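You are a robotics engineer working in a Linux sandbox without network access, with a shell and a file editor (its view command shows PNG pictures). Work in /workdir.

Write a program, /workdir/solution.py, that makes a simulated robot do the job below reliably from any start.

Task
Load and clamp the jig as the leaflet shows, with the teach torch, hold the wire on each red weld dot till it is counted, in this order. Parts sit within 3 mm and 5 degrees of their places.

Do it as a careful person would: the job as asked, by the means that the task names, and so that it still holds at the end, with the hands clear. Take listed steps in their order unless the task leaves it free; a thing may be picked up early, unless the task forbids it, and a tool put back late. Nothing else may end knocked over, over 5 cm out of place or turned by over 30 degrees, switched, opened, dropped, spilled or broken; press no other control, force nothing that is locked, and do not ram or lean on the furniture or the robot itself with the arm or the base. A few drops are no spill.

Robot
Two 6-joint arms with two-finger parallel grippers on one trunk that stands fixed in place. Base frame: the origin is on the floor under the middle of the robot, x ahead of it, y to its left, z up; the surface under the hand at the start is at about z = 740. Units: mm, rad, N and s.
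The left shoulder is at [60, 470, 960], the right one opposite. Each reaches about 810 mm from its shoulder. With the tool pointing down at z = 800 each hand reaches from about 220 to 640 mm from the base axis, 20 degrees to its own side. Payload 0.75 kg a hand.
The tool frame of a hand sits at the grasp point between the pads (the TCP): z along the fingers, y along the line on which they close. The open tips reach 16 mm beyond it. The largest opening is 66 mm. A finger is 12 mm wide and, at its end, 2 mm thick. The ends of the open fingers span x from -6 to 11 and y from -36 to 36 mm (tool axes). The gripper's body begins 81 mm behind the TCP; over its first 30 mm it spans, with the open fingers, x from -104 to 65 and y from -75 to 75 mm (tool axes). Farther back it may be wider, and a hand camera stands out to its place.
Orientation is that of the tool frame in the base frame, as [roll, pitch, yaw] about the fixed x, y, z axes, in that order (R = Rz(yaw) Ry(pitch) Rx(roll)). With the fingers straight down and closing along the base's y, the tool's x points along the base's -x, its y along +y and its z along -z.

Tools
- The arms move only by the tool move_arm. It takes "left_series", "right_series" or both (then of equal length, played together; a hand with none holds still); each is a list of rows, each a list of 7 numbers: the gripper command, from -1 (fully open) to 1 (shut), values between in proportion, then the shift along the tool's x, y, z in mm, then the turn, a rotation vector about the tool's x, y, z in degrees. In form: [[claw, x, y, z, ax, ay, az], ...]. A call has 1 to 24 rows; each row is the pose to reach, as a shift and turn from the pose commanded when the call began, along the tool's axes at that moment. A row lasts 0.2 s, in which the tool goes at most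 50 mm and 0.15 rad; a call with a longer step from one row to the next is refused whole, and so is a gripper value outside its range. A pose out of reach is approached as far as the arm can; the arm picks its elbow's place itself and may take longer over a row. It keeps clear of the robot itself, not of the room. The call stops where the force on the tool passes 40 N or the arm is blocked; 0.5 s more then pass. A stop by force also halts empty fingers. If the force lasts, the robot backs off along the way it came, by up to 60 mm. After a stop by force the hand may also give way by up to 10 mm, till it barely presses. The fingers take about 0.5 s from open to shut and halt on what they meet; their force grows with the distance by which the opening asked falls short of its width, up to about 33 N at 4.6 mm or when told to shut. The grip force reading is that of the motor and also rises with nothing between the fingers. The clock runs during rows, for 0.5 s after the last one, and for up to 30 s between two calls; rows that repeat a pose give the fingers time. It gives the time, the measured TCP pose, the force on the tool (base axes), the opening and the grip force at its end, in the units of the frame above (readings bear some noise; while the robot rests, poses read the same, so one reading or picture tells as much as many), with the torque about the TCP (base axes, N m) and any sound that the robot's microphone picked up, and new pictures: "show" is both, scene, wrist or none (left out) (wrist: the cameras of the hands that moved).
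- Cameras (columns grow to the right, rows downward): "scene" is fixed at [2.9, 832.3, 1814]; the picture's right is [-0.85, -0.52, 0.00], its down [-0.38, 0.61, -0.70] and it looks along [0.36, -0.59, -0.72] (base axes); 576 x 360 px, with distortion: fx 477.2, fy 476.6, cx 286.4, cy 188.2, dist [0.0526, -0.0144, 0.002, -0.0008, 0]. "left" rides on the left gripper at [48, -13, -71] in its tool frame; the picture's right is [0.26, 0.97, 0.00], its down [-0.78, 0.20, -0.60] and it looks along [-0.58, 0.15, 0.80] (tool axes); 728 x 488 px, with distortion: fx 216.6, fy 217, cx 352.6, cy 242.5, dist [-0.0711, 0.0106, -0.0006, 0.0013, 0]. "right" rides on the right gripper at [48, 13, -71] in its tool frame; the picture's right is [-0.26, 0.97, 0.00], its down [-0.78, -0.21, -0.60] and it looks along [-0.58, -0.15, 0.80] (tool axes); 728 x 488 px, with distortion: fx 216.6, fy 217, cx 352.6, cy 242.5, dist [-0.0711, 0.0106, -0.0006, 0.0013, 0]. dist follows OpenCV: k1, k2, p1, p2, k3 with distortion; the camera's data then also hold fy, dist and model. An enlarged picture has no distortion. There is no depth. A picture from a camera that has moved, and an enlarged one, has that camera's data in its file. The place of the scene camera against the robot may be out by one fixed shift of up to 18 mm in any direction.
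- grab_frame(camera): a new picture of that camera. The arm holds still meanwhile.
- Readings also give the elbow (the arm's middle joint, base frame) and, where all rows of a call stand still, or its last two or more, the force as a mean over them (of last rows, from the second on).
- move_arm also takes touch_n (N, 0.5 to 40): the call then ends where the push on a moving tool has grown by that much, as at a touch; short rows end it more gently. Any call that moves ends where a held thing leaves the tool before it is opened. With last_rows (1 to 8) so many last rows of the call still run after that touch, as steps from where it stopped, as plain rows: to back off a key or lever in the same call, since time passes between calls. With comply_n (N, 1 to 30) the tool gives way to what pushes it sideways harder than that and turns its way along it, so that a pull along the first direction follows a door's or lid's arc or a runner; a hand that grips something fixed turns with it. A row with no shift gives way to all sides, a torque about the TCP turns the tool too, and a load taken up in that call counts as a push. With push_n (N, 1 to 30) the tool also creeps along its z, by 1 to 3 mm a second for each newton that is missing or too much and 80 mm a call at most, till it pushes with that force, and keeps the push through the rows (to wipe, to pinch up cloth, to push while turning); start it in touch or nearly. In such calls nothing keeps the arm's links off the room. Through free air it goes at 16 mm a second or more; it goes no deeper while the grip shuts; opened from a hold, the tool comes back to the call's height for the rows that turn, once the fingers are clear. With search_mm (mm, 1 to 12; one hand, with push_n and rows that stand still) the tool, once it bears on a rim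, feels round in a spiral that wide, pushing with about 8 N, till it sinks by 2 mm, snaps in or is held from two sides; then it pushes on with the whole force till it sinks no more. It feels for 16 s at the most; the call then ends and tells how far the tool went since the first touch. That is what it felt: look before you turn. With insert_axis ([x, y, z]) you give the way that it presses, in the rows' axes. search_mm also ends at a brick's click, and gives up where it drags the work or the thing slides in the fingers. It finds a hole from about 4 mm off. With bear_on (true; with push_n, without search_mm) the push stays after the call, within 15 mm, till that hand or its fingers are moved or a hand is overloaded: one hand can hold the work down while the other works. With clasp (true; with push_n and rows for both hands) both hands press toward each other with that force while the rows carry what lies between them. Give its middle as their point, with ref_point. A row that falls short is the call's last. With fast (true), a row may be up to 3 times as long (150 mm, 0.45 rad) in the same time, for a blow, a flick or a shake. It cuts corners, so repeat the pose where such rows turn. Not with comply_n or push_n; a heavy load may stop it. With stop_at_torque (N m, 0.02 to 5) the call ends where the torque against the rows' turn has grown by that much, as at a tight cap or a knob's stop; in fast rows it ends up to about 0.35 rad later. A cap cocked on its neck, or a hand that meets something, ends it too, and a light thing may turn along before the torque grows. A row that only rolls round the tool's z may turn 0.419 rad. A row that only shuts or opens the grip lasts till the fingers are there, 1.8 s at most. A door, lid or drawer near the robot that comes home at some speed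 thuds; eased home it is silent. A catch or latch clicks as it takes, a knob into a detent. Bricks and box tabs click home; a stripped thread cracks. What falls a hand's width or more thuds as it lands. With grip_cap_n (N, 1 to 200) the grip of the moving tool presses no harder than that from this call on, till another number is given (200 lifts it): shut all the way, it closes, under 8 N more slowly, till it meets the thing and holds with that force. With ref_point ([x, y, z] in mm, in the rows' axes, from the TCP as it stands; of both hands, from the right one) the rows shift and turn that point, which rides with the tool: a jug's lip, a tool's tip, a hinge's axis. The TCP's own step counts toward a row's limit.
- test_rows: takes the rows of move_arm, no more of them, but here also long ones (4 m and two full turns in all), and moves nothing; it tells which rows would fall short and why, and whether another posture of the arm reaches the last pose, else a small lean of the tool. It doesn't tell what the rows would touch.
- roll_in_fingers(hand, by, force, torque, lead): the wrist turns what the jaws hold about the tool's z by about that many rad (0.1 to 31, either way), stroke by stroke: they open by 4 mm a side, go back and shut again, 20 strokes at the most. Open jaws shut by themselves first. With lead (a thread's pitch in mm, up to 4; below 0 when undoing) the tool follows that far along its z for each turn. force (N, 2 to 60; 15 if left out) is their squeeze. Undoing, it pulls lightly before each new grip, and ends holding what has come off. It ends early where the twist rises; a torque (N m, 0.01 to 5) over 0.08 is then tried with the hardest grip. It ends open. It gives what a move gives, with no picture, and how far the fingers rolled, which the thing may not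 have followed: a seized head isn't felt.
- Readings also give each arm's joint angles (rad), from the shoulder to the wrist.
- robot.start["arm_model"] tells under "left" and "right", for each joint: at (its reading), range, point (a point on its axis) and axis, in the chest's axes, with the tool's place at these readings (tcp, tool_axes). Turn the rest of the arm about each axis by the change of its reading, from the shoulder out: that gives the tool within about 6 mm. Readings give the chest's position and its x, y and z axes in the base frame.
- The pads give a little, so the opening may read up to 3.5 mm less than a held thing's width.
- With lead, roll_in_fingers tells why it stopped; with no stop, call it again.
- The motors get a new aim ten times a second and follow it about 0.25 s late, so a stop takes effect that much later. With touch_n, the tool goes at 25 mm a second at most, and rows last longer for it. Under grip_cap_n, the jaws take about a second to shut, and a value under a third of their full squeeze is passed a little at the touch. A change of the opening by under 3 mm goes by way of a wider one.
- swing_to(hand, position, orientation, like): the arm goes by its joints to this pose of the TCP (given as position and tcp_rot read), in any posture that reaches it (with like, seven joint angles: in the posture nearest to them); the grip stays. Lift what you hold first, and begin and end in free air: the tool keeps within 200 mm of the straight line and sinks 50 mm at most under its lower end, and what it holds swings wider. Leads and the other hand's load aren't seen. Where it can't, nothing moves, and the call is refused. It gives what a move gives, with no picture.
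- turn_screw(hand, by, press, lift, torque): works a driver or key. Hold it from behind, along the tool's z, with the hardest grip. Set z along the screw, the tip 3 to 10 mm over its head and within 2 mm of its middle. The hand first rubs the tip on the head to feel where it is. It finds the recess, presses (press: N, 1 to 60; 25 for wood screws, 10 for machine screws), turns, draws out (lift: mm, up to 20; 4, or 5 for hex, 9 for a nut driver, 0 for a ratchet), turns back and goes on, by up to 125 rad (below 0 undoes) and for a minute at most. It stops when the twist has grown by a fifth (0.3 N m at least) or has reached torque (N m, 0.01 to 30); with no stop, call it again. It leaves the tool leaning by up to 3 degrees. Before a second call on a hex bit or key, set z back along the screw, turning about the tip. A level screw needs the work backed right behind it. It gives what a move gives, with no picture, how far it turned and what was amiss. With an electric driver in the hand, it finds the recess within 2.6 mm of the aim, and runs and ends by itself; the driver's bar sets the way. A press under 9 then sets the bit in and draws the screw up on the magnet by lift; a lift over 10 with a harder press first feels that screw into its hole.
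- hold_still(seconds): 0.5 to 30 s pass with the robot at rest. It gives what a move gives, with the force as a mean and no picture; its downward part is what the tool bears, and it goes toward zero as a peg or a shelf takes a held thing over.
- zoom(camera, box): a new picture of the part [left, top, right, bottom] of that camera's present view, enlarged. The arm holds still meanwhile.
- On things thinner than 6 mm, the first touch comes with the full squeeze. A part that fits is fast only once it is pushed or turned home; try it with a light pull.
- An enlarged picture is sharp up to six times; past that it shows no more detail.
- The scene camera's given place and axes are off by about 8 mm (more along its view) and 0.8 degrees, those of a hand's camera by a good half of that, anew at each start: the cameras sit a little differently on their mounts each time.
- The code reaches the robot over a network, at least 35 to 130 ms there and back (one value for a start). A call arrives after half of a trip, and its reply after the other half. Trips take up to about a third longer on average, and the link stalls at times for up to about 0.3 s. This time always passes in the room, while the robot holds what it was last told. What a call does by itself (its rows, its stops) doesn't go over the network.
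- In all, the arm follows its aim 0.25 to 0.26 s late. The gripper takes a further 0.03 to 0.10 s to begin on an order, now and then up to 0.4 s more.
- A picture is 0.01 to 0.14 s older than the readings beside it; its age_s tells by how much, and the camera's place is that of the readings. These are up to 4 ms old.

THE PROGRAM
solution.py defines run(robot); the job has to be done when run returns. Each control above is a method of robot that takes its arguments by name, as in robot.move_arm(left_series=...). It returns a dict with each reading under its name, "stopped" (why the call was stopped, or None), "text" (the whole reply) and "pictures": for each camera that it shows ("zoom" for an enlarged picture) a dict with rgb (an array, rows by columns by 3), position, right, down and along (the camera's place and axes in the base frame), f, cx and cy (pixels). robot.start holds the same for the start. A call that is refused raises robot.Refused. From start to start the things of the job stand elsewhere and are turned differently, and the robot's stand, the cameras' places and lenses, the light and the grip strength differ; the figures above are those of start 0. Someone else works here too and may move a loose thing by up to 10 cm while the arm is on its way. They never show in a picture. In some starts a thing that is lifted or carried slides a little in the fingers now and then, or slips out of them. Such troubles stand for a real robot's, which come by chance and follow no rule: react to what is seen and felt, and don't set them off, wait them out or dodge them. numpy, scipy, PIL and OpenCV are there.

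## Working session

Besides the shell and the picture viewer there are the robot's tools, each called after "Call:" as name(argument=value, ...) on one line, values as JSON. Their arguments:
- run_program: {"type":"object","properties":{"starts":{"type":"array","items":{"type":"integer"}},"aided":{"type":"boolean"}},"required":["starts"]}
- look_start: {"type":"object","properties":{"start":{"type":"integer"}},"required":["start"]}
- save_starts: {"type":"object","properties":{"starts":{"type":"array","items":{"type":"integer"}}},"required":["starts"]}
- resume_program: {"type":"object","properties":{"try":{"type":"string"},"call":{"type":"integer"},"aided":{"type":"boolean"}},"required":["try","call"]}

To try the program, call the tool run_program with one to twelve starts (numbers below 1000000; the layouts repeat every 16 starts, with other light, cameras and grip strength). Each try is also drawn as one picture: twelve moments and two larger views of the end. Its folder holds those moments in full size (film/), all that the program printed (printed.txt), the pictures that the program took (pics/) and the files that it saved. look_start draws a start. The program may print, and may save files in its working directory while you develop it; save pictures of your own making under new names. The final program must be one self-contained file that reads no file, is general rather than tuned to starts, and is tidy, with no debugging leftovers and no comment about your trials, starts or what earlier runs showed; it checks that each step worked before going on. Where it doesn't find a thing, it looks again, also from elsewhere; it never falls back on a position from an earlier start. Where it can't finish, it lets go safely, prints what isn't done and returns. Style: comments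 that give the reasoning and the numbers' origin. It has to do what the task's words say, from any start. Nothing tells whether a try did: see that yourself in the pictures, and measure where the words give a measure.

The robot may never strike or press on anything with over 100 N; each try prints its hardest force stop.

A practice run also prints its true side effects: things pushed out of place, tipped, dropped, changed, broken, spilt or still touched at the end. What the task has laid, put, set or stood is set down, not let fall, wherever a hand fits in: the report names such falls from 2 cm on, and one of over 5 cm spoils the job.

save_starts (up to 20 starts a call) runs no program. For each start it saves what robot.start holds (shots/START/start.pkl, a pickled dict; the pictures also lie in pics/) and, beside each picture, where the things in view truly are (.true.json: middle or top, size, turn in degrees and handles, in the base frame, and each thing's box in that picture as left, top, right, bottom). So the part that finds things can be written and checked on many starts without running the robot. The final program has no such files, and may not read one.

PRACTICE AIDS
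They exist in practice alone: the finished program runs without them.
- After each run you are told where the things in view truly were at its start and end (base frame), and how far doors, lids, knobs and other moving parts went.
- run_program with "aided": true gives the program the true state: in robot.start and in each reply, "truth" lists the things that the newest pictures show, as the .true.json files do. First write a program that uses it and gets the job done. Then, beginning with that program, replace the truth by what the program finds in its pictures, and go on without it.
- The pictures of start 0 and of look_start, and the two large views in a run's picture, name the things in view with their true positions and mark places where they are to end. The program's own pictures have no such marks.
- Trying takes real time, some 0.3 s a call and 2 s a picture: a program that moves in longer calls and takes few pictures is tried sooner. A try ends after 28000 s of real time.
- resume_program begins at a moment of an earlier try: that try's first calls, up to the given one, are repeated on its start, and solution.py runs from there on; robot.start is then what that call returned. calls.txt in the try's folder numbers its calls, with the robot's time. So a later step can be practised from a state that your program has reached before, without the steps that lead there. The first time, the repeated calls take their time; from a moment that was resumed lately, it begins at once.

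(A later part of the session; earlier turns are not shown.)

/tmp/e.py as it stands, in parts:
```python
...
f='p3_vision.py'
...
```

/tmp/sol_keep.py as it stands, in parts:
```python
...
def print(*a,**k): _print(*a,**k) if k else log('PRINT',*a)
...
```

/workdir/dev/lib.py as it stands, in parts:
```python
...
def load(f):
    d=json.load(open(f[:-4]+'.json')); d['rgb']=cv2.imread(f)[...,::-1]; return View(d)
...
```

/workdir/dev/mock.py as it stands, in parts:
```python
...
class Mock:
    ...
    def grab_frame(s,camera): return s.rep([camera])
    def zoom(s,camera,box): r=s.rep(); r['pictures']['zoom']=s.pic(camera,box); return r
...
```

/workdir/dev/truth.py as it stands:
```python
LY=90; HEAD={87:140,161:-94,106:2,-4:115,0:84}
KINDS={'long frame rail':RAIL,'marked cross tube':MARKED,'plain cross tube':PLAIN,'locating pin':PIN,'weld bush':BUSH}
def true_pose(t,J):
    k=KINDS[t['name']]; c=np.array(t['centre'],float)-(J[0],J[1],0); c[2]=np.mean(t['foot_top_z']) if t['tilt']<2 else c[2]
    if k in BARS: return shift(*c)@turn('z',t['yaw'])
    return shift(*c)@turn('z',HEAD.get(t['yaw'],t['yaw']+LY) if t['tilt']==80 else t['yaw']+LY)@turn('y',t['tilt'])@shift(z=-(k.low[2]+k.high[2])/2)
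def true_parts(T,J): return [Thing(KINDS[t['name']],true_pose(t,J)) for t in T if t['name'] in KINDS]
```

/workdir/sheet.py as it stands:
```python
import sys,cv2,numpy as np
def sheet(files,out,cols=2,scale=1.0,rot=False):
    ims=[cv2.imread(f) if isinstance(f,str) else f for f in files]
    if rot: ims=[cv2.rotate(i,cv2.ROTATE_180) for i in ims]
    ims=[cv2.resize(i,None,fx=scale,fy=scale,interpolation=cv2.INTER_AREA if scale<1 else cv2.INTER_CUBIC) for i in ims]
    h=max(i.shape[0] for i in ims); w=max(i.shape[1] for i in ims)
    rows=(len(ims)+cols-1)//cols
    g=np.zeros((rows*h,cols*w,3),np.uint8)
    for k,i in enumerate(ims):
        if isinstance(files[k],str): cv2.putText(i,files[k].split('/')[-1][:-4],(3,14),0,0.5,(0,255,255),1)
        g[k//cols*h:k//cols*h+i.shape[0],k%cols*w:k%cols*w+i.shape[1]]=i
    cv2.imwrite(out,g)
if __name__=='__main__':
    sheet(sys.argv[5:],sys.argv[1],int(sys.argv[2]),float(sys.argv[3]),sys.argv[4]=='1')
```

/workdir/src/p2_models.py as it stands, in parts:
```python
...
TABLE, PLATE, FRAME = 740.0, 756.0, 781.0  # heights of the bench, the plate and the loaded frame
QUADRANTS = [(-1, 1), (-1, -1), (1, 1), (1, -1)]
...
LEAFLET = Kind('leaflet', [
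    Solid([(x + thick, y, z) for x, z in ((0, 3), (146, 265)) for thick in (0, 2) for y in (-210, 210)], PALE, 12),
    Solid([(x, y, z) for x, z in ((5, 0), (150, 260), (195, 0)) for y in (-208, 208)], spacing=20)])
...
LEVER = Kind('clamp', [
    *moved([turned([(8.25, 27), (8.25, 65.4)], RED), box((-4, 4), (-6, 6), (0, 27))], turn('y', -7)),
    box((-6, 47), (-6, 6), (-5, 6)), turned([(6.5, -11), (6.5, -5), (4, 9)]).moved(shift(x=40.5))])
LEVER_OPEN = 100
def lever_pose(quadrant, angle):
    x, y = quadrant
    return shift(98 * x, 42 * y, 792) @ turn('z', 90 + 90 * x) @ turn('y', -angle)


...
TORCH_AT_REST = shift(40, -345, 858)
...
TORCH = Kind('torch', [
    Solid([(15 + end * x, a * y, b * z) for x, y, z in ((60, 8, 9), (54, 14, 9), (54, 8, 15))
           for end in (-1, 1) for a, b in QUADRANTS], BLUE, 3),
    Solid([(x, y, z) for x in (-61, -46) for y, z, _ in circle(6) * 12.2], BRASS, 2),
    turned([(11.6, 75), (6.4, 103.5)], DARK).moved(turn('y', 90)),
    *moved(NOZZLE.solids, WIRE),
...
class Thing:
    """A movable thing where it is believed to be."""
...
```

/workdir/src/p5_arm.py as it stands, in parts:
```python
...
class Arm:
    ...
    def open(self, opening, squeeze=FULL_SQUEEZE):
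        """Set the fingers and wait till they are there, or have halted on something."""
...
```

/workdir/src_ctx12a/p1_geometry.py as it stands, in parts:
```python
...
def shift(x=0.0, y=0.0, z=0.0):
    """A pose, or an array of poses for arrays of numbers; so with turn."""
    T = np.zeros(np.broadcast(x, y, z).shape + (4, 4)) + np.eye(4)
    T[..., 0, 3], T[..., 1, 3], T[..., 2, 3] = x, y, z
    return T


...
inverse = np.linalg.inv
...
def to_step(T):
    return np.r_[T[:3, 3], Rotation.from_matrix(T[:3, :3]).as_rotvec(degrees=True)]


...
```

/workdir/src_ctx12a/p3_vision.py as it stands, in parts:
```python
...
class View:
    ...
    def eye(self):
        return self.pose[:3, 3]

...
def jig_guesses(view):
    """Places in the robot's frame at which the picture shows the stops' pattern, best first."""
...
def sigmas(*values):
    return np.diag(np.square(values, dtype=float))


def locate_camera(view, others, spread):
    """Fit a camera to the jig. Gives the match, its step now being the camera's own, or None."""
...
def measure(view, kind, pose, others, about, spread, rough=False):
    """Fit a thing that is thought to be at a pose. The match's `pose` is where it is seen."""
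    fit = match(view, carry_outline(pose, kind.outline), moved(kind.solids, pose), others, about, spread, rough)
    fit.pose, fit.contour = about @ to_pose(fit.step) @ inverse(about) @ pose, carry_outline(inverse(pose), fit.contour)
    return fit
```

View /workdir/v/a.png

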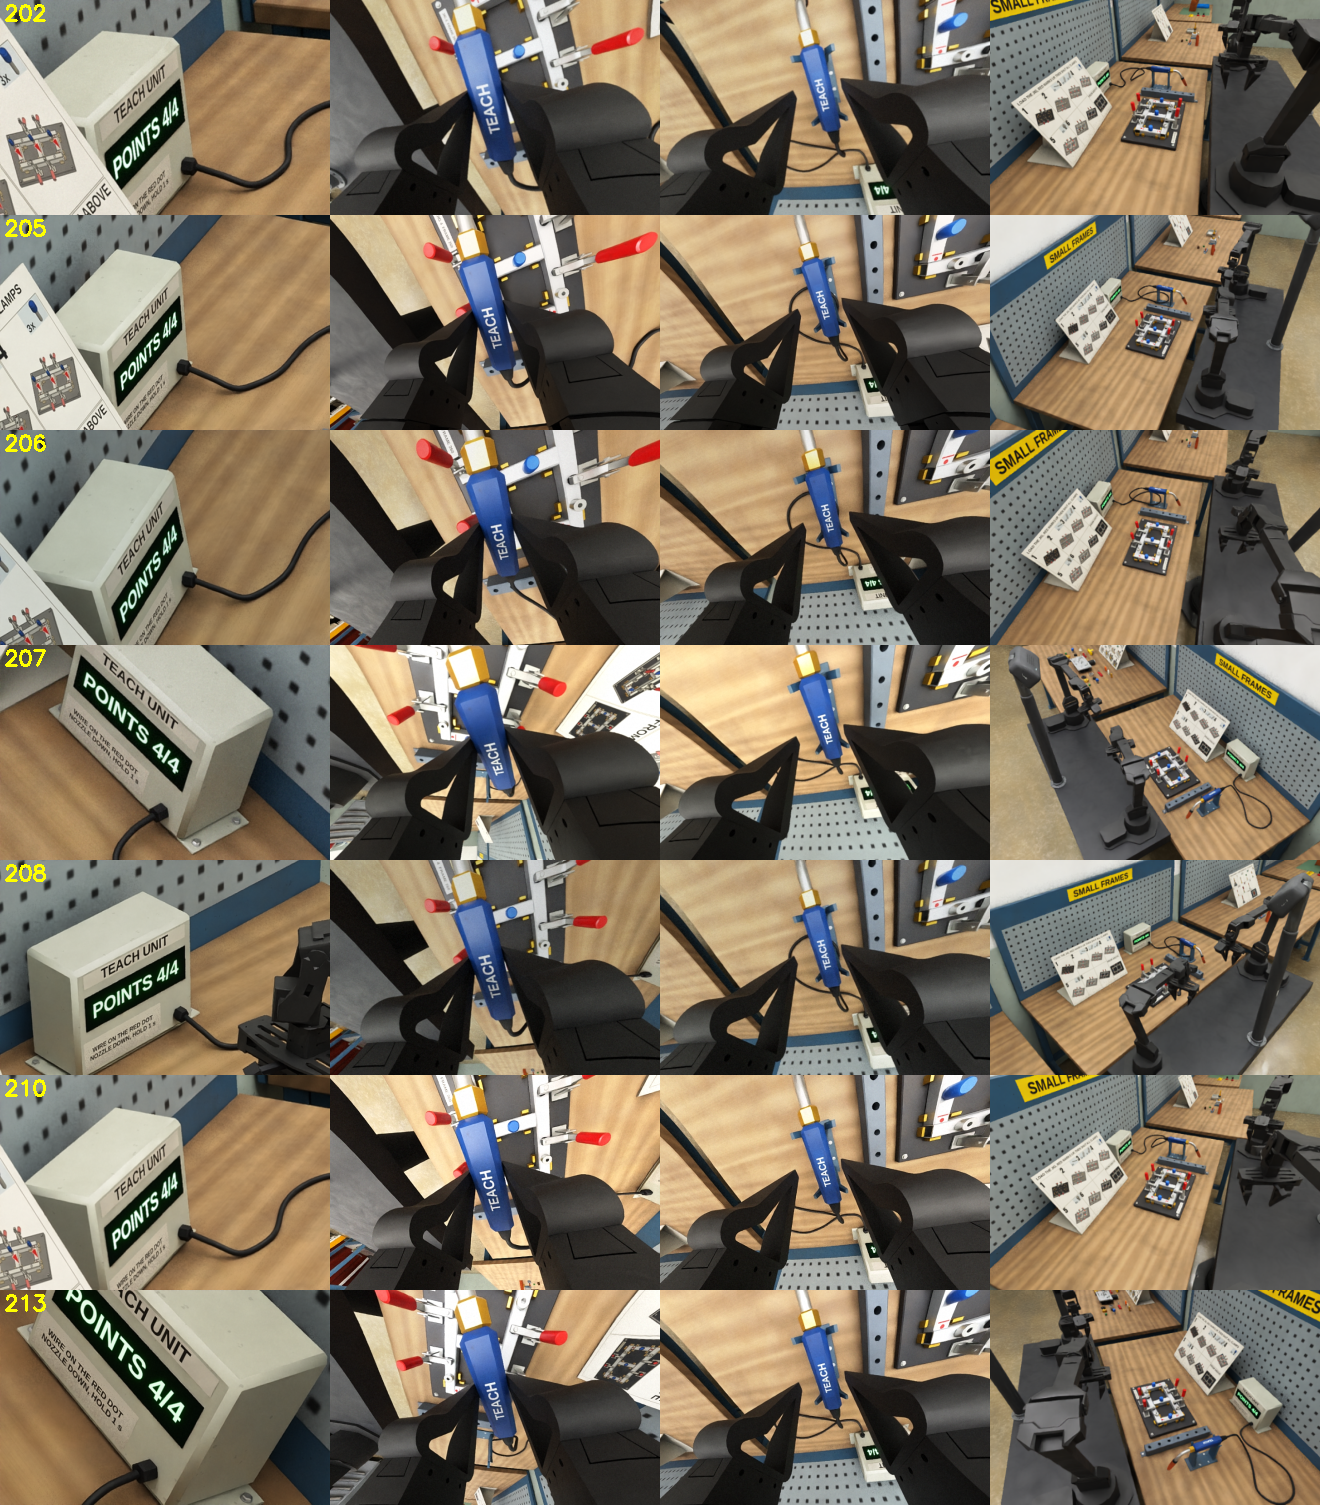

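View /workdir/runs/026_start210/film.png

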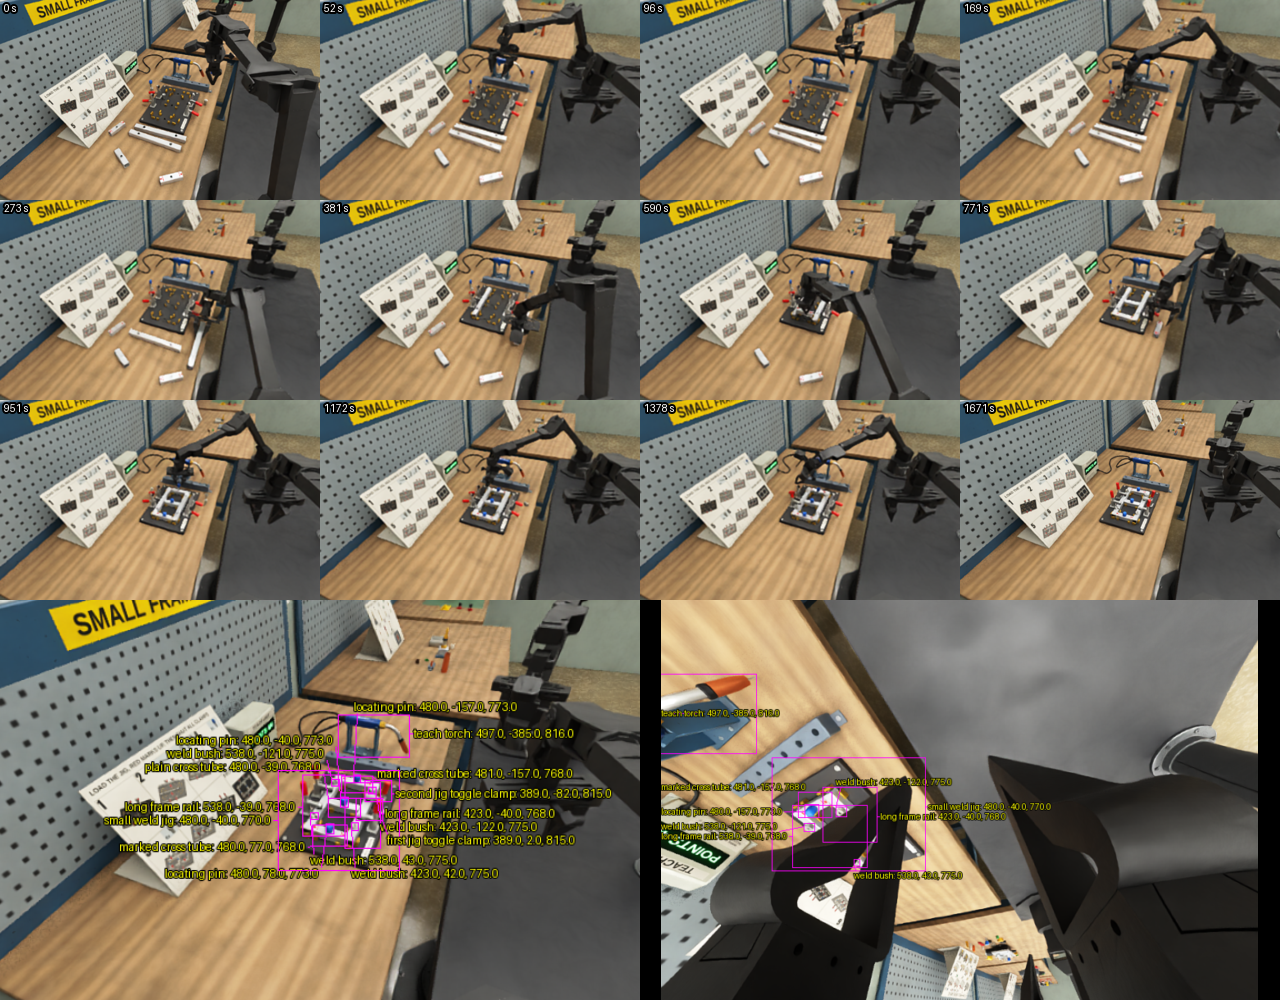

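```bash
cd /workdir/dev; python - <<'E'
import glob,json,cv2,numpy as np
for run in ('026_start210','026_start202'):
    d='/workdir/runs/'+run
    L=[l.split() for l in open(d+'/calls.txt')]
    r=0
    for l in L:
        if l[3]=='move_arm': r+=1
        else:
            if r>17 or l[3]=='swing_to': print(run,l,r)
            r=0
    key=lambda f:int(f.split('/')[-1].split('_')[0])
    P=sorted(glob.glob(d+'/pics/*_left.json'),key=key)
    print([(key(f),np.round(json.load(open(f))['position']).astype(int).tolist()) for f in P])
E
```

```text
026_start210 ['1', '0.9', 's', 'swing_to'] 0
026_start210 ['2', '1.7', 's', 'swing_to'] 0
026_start210 ['59', '157.6', 's', 'zoom'] 28
026_start210 ['111', '251.6', 's', 'zoom'] 21
026_start210 ['252', '479.2', 's', 'zoom'] 18
026_start210 ['274', '510.1', 's', 'zoom'] 18
026_start210 ['321', '591.4', 's', 'zoom'] 20
026_start210 ['769', '1362.3', 's', 'zoom'] 19
026_start210 ['835', '1505.7', 's', 'zoom'] 26
[(0, [235, 51, 1124]), (11, [439, 3, 1050]), (44, [472, 283, 1045]), (63, [573, 92, 1040]), (77, [399, 339, 945]), (112, [389, 159, 887]), (137, [536, 18, 874]), (144, [274, 105, 847]), (147, [275, 105, 852]), (156, [329, 215, 809]), (171, [526, 91, 808]), (174, [520, 89, 799]), (184, [524, 87, 790]), (190, [525, 84, 844]), (194, [278, 117, 886]), (210, [420, 1, 881]), (213, [423, -2, 874]), (219, [426, -3, 855]), (225, [285, 85, 844]), (270, [625, 205, 877]), (290, [607, 236, 1040]), (293, [629, 175, 862]), (313, [603, 194, 1037]), (317, [666, 279, 861]), (336, [621, 232, 1042]), (341, [649, 192, 872]), (363, [511, 73, 889]), (366, [510, 82, 893]), (376, [513, 80, 867]), (381, [512, 77, 910]), (386, [526, 376, 875]), (397, [311, 132, 843]), (441, [383, 395, 869]), (458, [304, 18, 835]), (787, [528, 22, 1023]), (791, [497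, -4, 884]), (806, [547, 86, 1003]), (867, [371, -3, 1022]), (872, [370, 0, 895]), (894, [397, 84, 1014])]
026_start202 ['1', '0.9', 's', 'swing_to'] 0
026_start202 ['2', '1.7', 's', 'swing_to'] 0
026_start202 ['61', '128.6', 's', 'zoom'] 18
026_start202 ['533', '980.6', 's', 'zoom'] 31
[(0, [263, 158, 1169]), (12, [424, 123, 1049]), (40, [432, 439, 1046]), (56, [512, 63, 923]), (79, [612, 188, 882]), (89, [445, 198, 917]), (102, [612, 241, 873]), (111, [415, 38, 900]), (124, [315, 11, 849]), (133, [367, 315, 884]), (149, [496, 64, 886]), (156, [495, 65, 865]), (162, [496, 68, 900]), (166, [451, 413, 883]), (179, [353, 151, 879]), (188, [353, 150, 856]), (193, [354, 148, 896]), (199, [304, 446, 892]), (212, [428, 213, 902]), (219, [428, 213, 869]), (225, [428, 212, 905]), (229, [346, 529, 885]), (239, [398, 94, 902]), (248, [399, 94, 867]), (254, [397, 94, 902]), (258, [513, 580, 860]), (262, [498, 523, 887]), (274, [432, 4, 901]), (282, [435, 0, 877]), (288, [435, 0, 909]), (291, [585, 23, 936]), (305, [409, 217, 943]), (309, [406, 217, 914]), (314, [409, 216, 936]), (378, [536, 240, 891]), (389, [530, 226, 906]), (393, [530, 228, 876]), (398, [531, 228, 908]), (404, [605, 237, 905]), (416, [326, 211, 912]), (420, [329, 210, 891]), (426, [339, 226, 910]), (430, [340, 225, 889]), (435, [318, 218, 910]), (438, [320, 222, 905]), (442, [319, 222, 874]), (447, [318, 222, 907]), (451, [316, 12, 879]), (463, [409, 26, 894]), (468, [413, 25, 877]), (473, [404, 27, 893]), (478, [404, 28, 862]), (483, [406, 27, 897]), (504, [549, 95, 1055]), (533, [296, -38, 895]), (546, [281, -26, 841]), (552, [280, -27, 811]), (560, [374, 37, 1060]), (562, [428, 114, 1059]), (572, [344, 154, 941]), (575, [359, -22, 983]), (586, [373, 28, 982]), (589, [525, 72, 1024]), (595, [531, 81, 972]), (606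, [536, 161, 1010]), (609, [566, 93, 965]), (619, [495, 26, 1027]), (622, [519, 152, 1032]), (627, [471, 138, 955]), (637, [512, 251, 1007]), (642, [575, 165, 964]), (654, [527, 103, 1022]), (657, [320, 68, 1035]), (660, [315, 79, 907]), (671, [337, 159, 1012]), (675, [319, 148, 1029]), (678, [315, 163, 906]), (689, [338, 244, 1012])]
```

```bash
cd /workdir/dev; python - <<'E'
import cv2,numpy as np
d='/workdir/runs/026_start210/pics/'
ims=[]
for n in (270,290,293,313,317,336,341,363):
    im=cv2.resize(cv2.imread(d+'%03d_left.png'%n),(600,402),interpolation=cv2.INTER_AREA); cv2.putText(im,str(n),(4,20),0,.7,(0,255,255),2); ims.append(im)
cv2.imwrite('/workdir/v/a.png',np.vstack([np.hstack(ims[i:i+2]) for i in range(0,8,2)]))
E
sed -n '228,325p' ../runs/026_start210/calls.txt | tr '\n' ';' | sed 's/ s move_arm//g'; grep -l "start" /dev/null; for r in 023_start130 020_start130 017_start114; do echo; echo $r; grep -A6 -E "MOVE marked tube \[ *(19[0-9]|20[0-9])\." ../runs/$r/log.txt | cut -c1-170 | head -12; done
```

```text
228 445.5;229 447.7;230 452.7;231 454.5;232 455.3;233 455.4 s zoom;234 457.0;235 458.4;236 459.6;237 460.7;238 462.4;239 463.4;240 464.4;241 465.5;242 466.5;243 467.5;244 468.6;245 469.6;246 470.6;247 471.8;248 474.0;249 475.2;250 477.9;251 478.7;252 479.2 s zoom;253 482.3;254 483.1;255 483.2 s zoom;256 484.8;257 486.2;258 487.2;259 488.3;260 489.9;261 491.3;262 492.8;263 494.2;264 495.6;265 497.0;266 498.5;267 499.9;268 501.3;269 502.5;270 504.9;271 506.4;272 508.8;273 509.6;274 510.1 s zoom;275 516.8;276 521.0;277 521.8;278 522.0 s zoom;279 523.5;280 524.9;281 526.0;282 527.0;283 528.8;284 530.5;285 531.9;286 533.4;287 534.8;288 536.2;289 537.6;290 539.1;291 540.5;292 541.7;293 544.2;294 548.3;295 549.1;296 549.6 s zoom;297 556.1;298 560.5;299 561.3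;300 561.4 s zoom;301 563.0;302 564.4;303 565.5;304 566.9;305 567.9;306 568.9;307 570.0;308 571.0;309 572.0;310 573.0;311 574.0;312 575.0;313 576.5;314 577.7;315 579.7;316 583.9;317 587.8;318 589.0;319 590.4;320 591.2;321 591.4 s zoom;322 593.9;323 594.7;324 595.0 s zoom;325 596.4;
023_start130
[132 626] MOVE marked tube [202. 260. 752.] tilt 0 l+10@0 -> [  0. 118. 768.] cost 6
[136 643]  exam c(- 0.0) 0.95 mv 5.7 T[-0.85 -0.77  0.  ] 0/0
[150 677]  grip c(0.85 0.4) 0.82/2 mv 1.7 [ -0.24 117.11 806.83] T[-0.24  0.11 -0.17] 0/0
[160 702]  grip c(0.79 0.3) 0.82/2 mv 0.4 [  1.43 113.8  785.61] T[ 0.43 -0.2   0.11] 0/0
[165 721]  seat c(0.79 0.2) 0.97 mv 1.6 T[ 0.03 -0.7  -0.33] 3/0
[165 726] MOVE plain tube [ 87. 399. 752.] tilt 0 l-0@0 -> [-165.  135.  752.] cost 10
[169 747]  exam c(- 0.0) 0.87 mv 1.5 T[-0.69 -1.46  0.  ] 0/0

020_start130

017_start114
[135 436] MOVE marked tube [200. 264. 752.] tilt 0 l-10@0 -> [  0. 118. 768.] cost 5
[138 453]  exam c(0.51 0.5) 0.90 mv 1.5 T[ 0.24 -0.21  0.  ] 0/0
[152 490]  grip c(0.78 0.6) 0.77/2 mv 7.3 [ -0.44 116.61 802.54] T[-0.44 -0.39  0.54] 5/0
[155 503]  grip c(0.83 0.2) 0.82/2 mv 0.2 [ -1.4  119.62 806.16] T[-0.4  -0.38  0.16] 0/0
[163 530]  grip c(0.86 0.4) 0.81/2 mv 0.5 [  1.15 113.52 787.  ] T[ 0.15 -0.48  0.  ] 1/0
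[164 532]  PUT FAILED
[164 532] MOVE marked tube [  1. 114. 787.] tilt 1 l-11@-0 -> [  0. 118. 768.] cost 1
```

View /workdir/v/a.png

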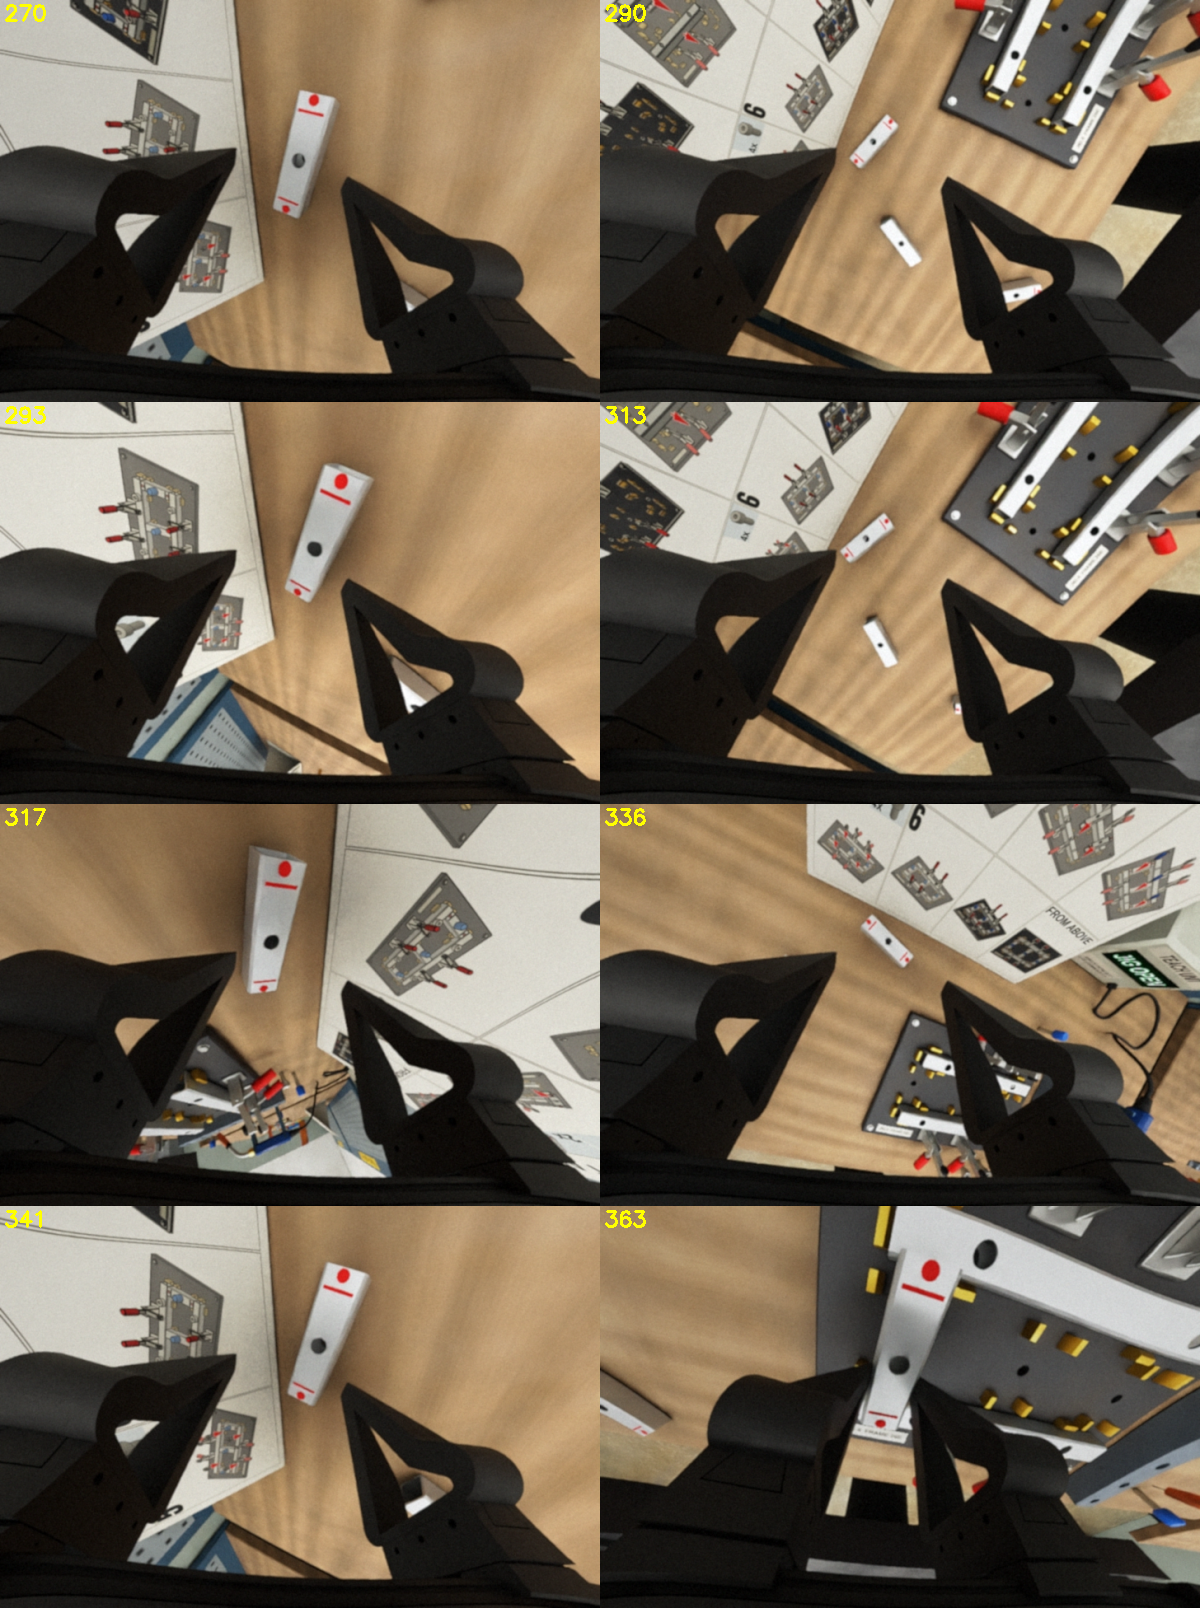

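```bash
cd /workdir/dev; export OMP_NUM_THREADS=1 OPENBLAS_NUM_THREADS=1; ls ../runs/026_start210/pics | head -14; cat > tmp.py <<'E'
from lib import *
def leaf(run):
    d='/workdir/runs/%s/pics/'%run; key=lambda f:int(f.split('/')[-1].split('_')[0])
    S=sorted(glob.glob(d+'*_scene.png'),key=key)[1]; Z=sorted(glob.glob(d+'*_zoom.png'),key=key)[0]
    sc=load(S); given=sc.pose; jig=jig_guesses(sc)[0]; cl=load(Z); cl.pose=inverse(jig)@given
    th=[Thing(LEVER, lever_pose(q, LEVER_OPEN)) for q in QUADRANTS]+[Thing(TORCH, TORCH_AT_REST),Thing(LEAFLET, shift(245, 205, TABLE))]
    f=locate_camera(cl,sum([t.solids for t in th],[]),sigmas(10, 10, 12, 0.8, 0.8, 0.8)); sc.pose=cl.pose; P=th[-1].pose
    m=measure(sc, LEAFLET, P, [], P, sigmas(20, 30, 2, 0.3, 0.5, 4)); return sc,m,jig,th
if __name__=='__main__':
  for r in sorted(glob.glob('/workdir/runs/02[03456]_start*')+glob.glob('/workdir/runs/01[789]_start*'),key=lambda r:int(r.split('start')[-1])%16):
    run=r.split('/')[-1]
    try: sc,m,jig,th=leaf(run)
    except Exception as e: print(run,'x'); continue
    print(int(run.split('start')[-1])%16,run,to_step(m.pose).round(1),'%.2f'%m.share,len(m.contour),sc.eye[:2].round())
E
python tmp.py
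```

```text
000_left.json
000_left.png
000_right.json
000_right.png
000_scene.json
000_scene.png
006_scene.json
006_scene.png
007_zoom.json
007_zoom.png
011_left.json
011_left.png
012_zoom.json
012_zoom.png
0 023_start160 [219.1 263.5 737.2   0.7  -0.3   3.5] 0.68 121 [-902. 1012.]
0 026_start208 [185.  166.4 739.8  -0.   -0.    0.5] -0.05 122 [-1143.   862.]
0 018_start128 [220.5 278.1 739.8  -0.2   0.5   0.4] 0.96 122 [-212.  712.]
1 024_start161 [242.5 171.9 740.9   0.2   0.6   0.3] 0.95 119 [ -562. -1222.]
1 025_start209 [241.6 168.8 740.1  -0.2   0.5   0.2] 0.97 121 [-200.  671.]
1 019_start145 [242.3 168.  740.4  -0.1   0.6   0.2] 0.95 122 [-380. 1072.]
1 018_start129 [242.1 168.7 740.5  -0.1   0.6   0.2] 0.95 120 [-319.  713.]
1 017_start113 [243.2 172.2 740.5   0.1   0.6   0.3] 0.96 117 [ -656. -1110.]
2 026_start210 [255.  198.4 741.3  -0.2   0.5  -0.6] 0.97 122 [-240.  750.]
2 020_start130 [254.8 198.9 741.4  -0.2   0.3  -0.5] 0.96 121 [-411.  628.]
2 023_start130 [254.8 198.9 741.4  -0.2   0.3  -0.5] 0.96 121 [-411.  629.]
2 017_start114 [256.6 202.  740.9   0.1   0.6  -0.5] 0.96 121 [-321. -743.]
3 023_start147 [232.3 256.  741.1  -0.1   0.5   1.2] 0.97 122 [-541.  979.]
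3 019_start131 [230.3 257.4 741.9  -0.1   0.4   1.2] 0.96 122 [-551.  540.]
3 017_start115 [231.7 255.7 740.3  -0.1   0.6   1.2] 0.97 122 [-230.  749.]
4 024_start164 [273.7 238.2 741.6   0.2   0.5   1.6] 0.96 122 [-251. -611.]
4 025_start212 [274.3 239.  740.6   0.1   0.6   1.7] 0.95 118 [-283. -672.]
4 018_start116 [273.4 235.7 741.8  -0.2   0.6   1.5] 0.96 120 [-767. 1003.]
4 019_start132 [273.1 234.6 739.7  -0.3   0.4   1.7] 0.96 122 [-158.  655.]
5 023_start149 [261.1 194.1 740.3   0.1   0.6   3.2] 0.97 119 [ -325. -1063.]
5 026_start213 [261.4 193.7 740.3   0.1   0.6   3.3] 0.96 120 [-295. -695.]
5 018_start117 [260.7 191.2 741.6  -0.1   0.6   3. ] 0.96 121 [-871.  998.]
5 019_start133 [260.3 190.5 740.2  -0.3   0.5   3.1] 0.97 122 [-378.  766.]
5 017_start101 [261.4 192.6 740.7   0.1   0.4   3.2] 0.96 122 [-565. -640.]
6 024_start166 [223.6 173.6 739.8  -0.1   0.6  -4. ] 0.95 122 [-139.  883.]
6 020_start134 [223.5 174.8 740.1  -0.2   0.5  -4. ] 0.94 121 [-162.  757.]
6 025_start214 [223.8 173.9 740.1  -0.2   0.6  -4.1] 0.94 122 [-269. 1058.]
7 023_start151 [233.4 252.9 741.    0.4   0.4  10.1] 0.96 122 [-178. -484.]
8 025_start200 [234.1 190.  741.1  -0.3   0.5  -2.4] 0.97 121 [-513.  702.]
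8 019_start136 [234.5 188.7 740.3  -0.1   0.6  -2.3] 0.96 122 [-222.  771.]
9 020_start137 [227.  226.1 740.5   0.1   0.5   3.1] 0.94 116 [ -708. -1242.]
9 025_start201 [226.4 224.5 741.    0.    0.5   3.2] 0.96 118 [ -703. -1188.]
9 024_start169 [225.3 222.7 741.8  -0.3   0.6   2.9] 0.96 122 [-955.  956.]
9 017_start105 [225.4 222.9 742.   -0.3   0.4   2.7] 0.96 120 [-966.  949.]
9 018_start121 [226.  223.9 740.9   0.2   0.4   3.1] 0.95 118 [-425. -331.]
10 023_start154 [253.9 143.3 741.8  -0.2   0.6   2.6] 0.97 121 [-367.  709.]
10 026_start202 [253.9 142.6 741.   -0.1   0.7   2.6] 0.95 122 [-184.  817.]
10 020_start138 [254.4 142.6 740.6  -0.1   0.7   2.6] 0.96 122 [-187.  798.]
10 017_start106 [254.4 142.9 741.2  -0.1   0.6   2.6] 0.96 121 [-445. 1003.]
10 018_start122 [254.1 142.7 740.1  -0.2   0.6   2.7] 0.97 122 [-273.  648.]
11 020_start139 [233.6 192.7 741.3  -0.2   0.4  -0.4] 0.96 122 [-558.  701.]
11 025_start203 [234.9 195.3 740.9   0.1   0.6  -0.4] 0.95 121 [-497. -932.]
11 024_start171 [233.5 192.7 741.3  -0.2   0.3  -0.5] 0.96 122 [-392.  551.]
12 024_start172 [234.2 210.4 740.3  -0.1   0.5  -3.3] 0.96 119 [-310.  836.]
12 025_start204 [234.2 208.8 740.3  -0.    0.6  -3.3] 0.95 120 [-414. 1529.]
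12 019_start140 [233.5 208.9 740.1  -0.2   0.7  -3.3] 0.95 121 [-127.  935.]
13 024_start173 [268.7 147.6 740.8  -0.2   0.6   1.7] 0.96 122 [-210.  737.]
13 026_start205 [269.2 147.  740.5  -0.2   0.5   1.7] 0.95 121 [-470. 1283.]
13 019_start141 [269.4 146.3 740.2  -0.1   0.7   1.7] 0.96 121 [-294. 1058.]
14 026_start206 [279.2 156.8 740.1  -0.3   0.4   0.1] 0.96 121 [-173.  637.]
14 020_start142 [279.  157.1 740.7  -0.2   0.6  -0. ] 0.96 121 [-418.  793.]
14 017_start110 [279.4 158.3 742.2   0.2   0.4   0.1] 0.96 122 [-483. -415.]
14 018_start126 [279.3 156.8 740.8  -0.2   0.6   0. ] 0.96 122 [-409.  923.]
15 026_start207 [243.5 148.6 741.    0.1   0.6   3. ] 0.96 118 [ -701. -1001.]
15 020_start143 [242.2 146.7 741.7  -0.1   0.6   2.8] 0.94 122 [-516.  944.]
15 023_start143 [242.2 146.6 741.6  -0.2   0.6   2.7] 0.94 122 [-516.  944.]
```

```bash
cd /workdir; cat > solution.py <<'E'
def run(robot):
    s=robot.start
    print([l for l in s['text'].split('\n') if l.startswith('left') or not l.startswith(('right','chest','truth'))])
    robot.grab_frame(camera='left')
    robot.zoom(camera='scene',box=[130,150,310,270])
E
```

```text
(no output)
```

Call:
resume_program(try="026_start210", call=267, aided=true)

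```text
start 210: the program ran to its end; ended at 500 s after 2 calls; force stops 2, the hardest at 40 N; side effects: wj end2 is still touched; picture: runs/027_start210/film.png
truly, at the start (base frame, mm): long frame rail middle [469.0, 173.0, 752.0], turned 3.0 degrees; long frame rail middle [475.0, 224.0, 752.0], turned -1.0 degrees; marked cross tube middle [340.0, 368.0, 752.0], turned -144.0 degrees; plain cross tube middle [568.0, 362.0, 752.0], turned -30.0 degrees; marked cross tube middle [679.0, 225.0, 752.0], turned 72.0 degrees; weld bush middle [543.0, -77.0, 774.0], turned 95.0 degrees; weld bush middle [646.0, -129.0, 758.0], turned 176.0 degrees; weld bush middle [307.0, -133.0, 758.0], turned -107.0 degrees; weld bush middle [500.0, -323.0, 749.0], turned 161.0 degrees; locating pin middle [673.0, -173.0, 769.0], turned 102.0 degrees; locating pin middle [574.0, -470.0, 769.0], turned 129.0 degrees; locating pin middle [328.0, -434.0, 769.0], turned -172.0 degrees; teach torch middle [495.0, -385.0, 816.0], turned -180.0 degrees; small weld jig middle [480.0, -40.0, 770.0], turned -90.0 degrees; first jig toggle clamp middle [358.0, 2.0, 795.0], turned to 100.0 degrees (shut 0.0, open 100.0); second jig toggle clamp middle [358.0, -82.0, 795.0], turned to 100.0 degrees (shut 0.0, open 100.0)
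truly, at the end (base frame, mm): long frame rail middle [423.0, -41.0, 768.0], turned -90.0 degrees; long frame rail middle [538.0, -40.0, 768.0], turned -90.0 degrees; marked cross tube middle [340.0, 368.0, 752.0], turned -144.0 degrees; plain cross tube middle [568.0, 362.0, 752.0], turned -30.0 degrees; marked cross tube middle [681.0, 223.0, 754.0], turned 70.0 degrees; weld bush middle [314.0, -190.0, 758.0], turned -3.0 degrees; weld bush middle [646.0, -129.0, 758.0], turned 176.0 degrees; weld bush middle [307.0, -133.0, 758.0], turned -107.0 degrees; weld bush middle [500.0, -323.0, 749.0], turned 161.0 degrees; locating pin middle [673.0, -173.0, 769.0], turned 102.0 degrees; locating pin middle [574.0, -470.0, 769.0], turned 129.0 degrees; locating pin middle [328.0, -434.0, 769.0], turned -172.0 degrees; teach torch middle [495.0, -385.0, 816.0], turned -180.0 degrees; small weld jig middle [480.0, -40.0, 770.0], turned -90.0 degrees; leaflet middle [832.0, 158.0, 873.0], turned -91.0 degrees; third jig toggle clamp middle [602.0, 2.0, 795.0], turned to 100.0 degrees (shut 0.0, open 100.0)
truly, parts that move: first jig toggle clamp turns from 0 (shut) to 100 (open) degrees: 100 at the start, 100 to 100 on the way, 100 at the end; second jig toggle clamp turns from 0 (shut) to 100 (open) degrees: 100 at the start, 100 to 100 on the way, 100 at the end; fourth jig toggle clamp turns from 0 (shut) to 100 (open) degrees: 100 at the start, 100 to 100 on the way, 100 at the end; third jig toggle clamp turns from 0 (shut) to 100 (open) degrees: 100 at the start, 100 to 100 on the way, 100 at the end
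['time: 499.9', 'left_position: [677.7, 221.7, 791.1]', 'left_tcp_rot: [-2.625, 0.249, -1.958]', 'left_contact_force: [12.3, -4.5, 23.3]', 'left_wrist_torque: [-0.02, 0.57, 0.1]', 'left_opening: 33.9', 'left_grasp_force: 0.1', 'left_joint angles: [0.457, 1.026, 0.0, 0.904, -0.38, 0.731, 1.794]', 'left_elbow: [318.1, 343.1, 1065.2]', "left joints allow a turn about the tool's z of: [4.712, -1.222]", 'stops so far: 2, the hardest at 40 N']
```

```bash
cd /workdir; cp solution_025.py solution.py; ls runs | tail -2; ls runs/027*/pics | tail
```

```text
026_start213
027_start210
308_left.json
308_left.png
309_zoom.json
309_zoom.png
```

```bash
cd /workdir; cmp solution.py solution_025.py && echo same; wc -l src/*; cat dev/tmp.py; grep -n "LEAFLET\|leaflet" src/*
```

```text
same
   189 src/p1_geometry.py
   165 src/p2_models.py
   283 src/p3_vision.py
   235 src/p4_parts.py
   293 src/p5_arm.py
   234 src/p6_plan.py
   190 src/p7_cell.py
   309 src/p8_load.py
   111 src/p9_clamps.py
   194 src/pa_torch.py
  2203 total
from lib import *
def leaf(run):
    d='/workdir/runs/%s/pics/'%run; key=lambda f:int(f.split('/')[-1].split('_')[0])
    S=sorted(glob.glob(d+'*_scene.png'),key=key)[1]; Z=sorted(glob.glob(d+'*_zoom.png'),key=key)[0]
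    sc=load(S); given=sc.pose; jig=jig_guesses(sc)[0]; cl=load(Z); cl.pose=inverse(jig)@given
    th=[Thing(LEVER, lever_pose(q, LEVER_OPEN)) for q in QUADRANTS]+[Thing(TORCH, TORCH_AT_REST),Thing(LEAFLET, shift(245, 205, TABLE))]
    f=locate_camera(cl,sum([t.solids for t in th],[]),sigmas(10, 10, 12, 0.8, 0.8, 0.8)); sc.pose=cl.pose; P=th[-1].pose
    m=measure(sc, LEAFLET, P, [], P, sigmas(20, 30, 2, 0.3, 0.5, 4)); return sc,m,jig,th
if __name__=='__main__':
  for r in sorted(glob.glob('/workdir/runs/02[03456]_start*')+glob.glob('/workdir/runs/01[789]_start*'),key=lambda r:int(r.split('start')[-1])%16):
    run=r.split('/')[-1]
    try: sc,m,jig,th=leaf(run)
    except Exception as e: print(run,'x'); continue
    print(int(run.split('start')[-1])%16,run,to_step(m.pose).round(1),'%.2f'%m.share,len(m.contour),sc.eye[:2].round())
src/p1_geometry.py:3:The leaflet's order is: two rails, three cross tubes (marked ones at the ends, marks up),
src/p2_models.py:91:# The parts' places in the leaflet's order, far ones first so that no hand reaches over a part.
src/p2_models.py:98:# The leaflet is a board that leans back, behind the jig. Its frame lies at the middle of its foot.
src/p2_models.py:99:LEAFLET = Kind('leaflet', [
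src/p7_cell.py:21:        self.leaflet = Thing(LEAFLET, shift(245, 205, TABLE))  # give or take 60 mm, till it is seen
src/p7_cell.py:27:        return [solid for thing in [*self.levers, self.torch, self.leaflet, *self.parts] if thing not in but
src/p7_cell.py:64:                    self.leaflet.put(measure(self.scene, LEAFLET, self.leaflet.pose, [], self.leaflet.pose,
src/p7_cell.py:87:        for height in (825, 865, 900, 960, 1040, 1110):  # over pins, clamps, torch, leaflet and a rail on end
src/pa_torch.py:32:    """How many dots the teach unit has counted. The arm or the leaflet may hide it from the scene camera."""
```

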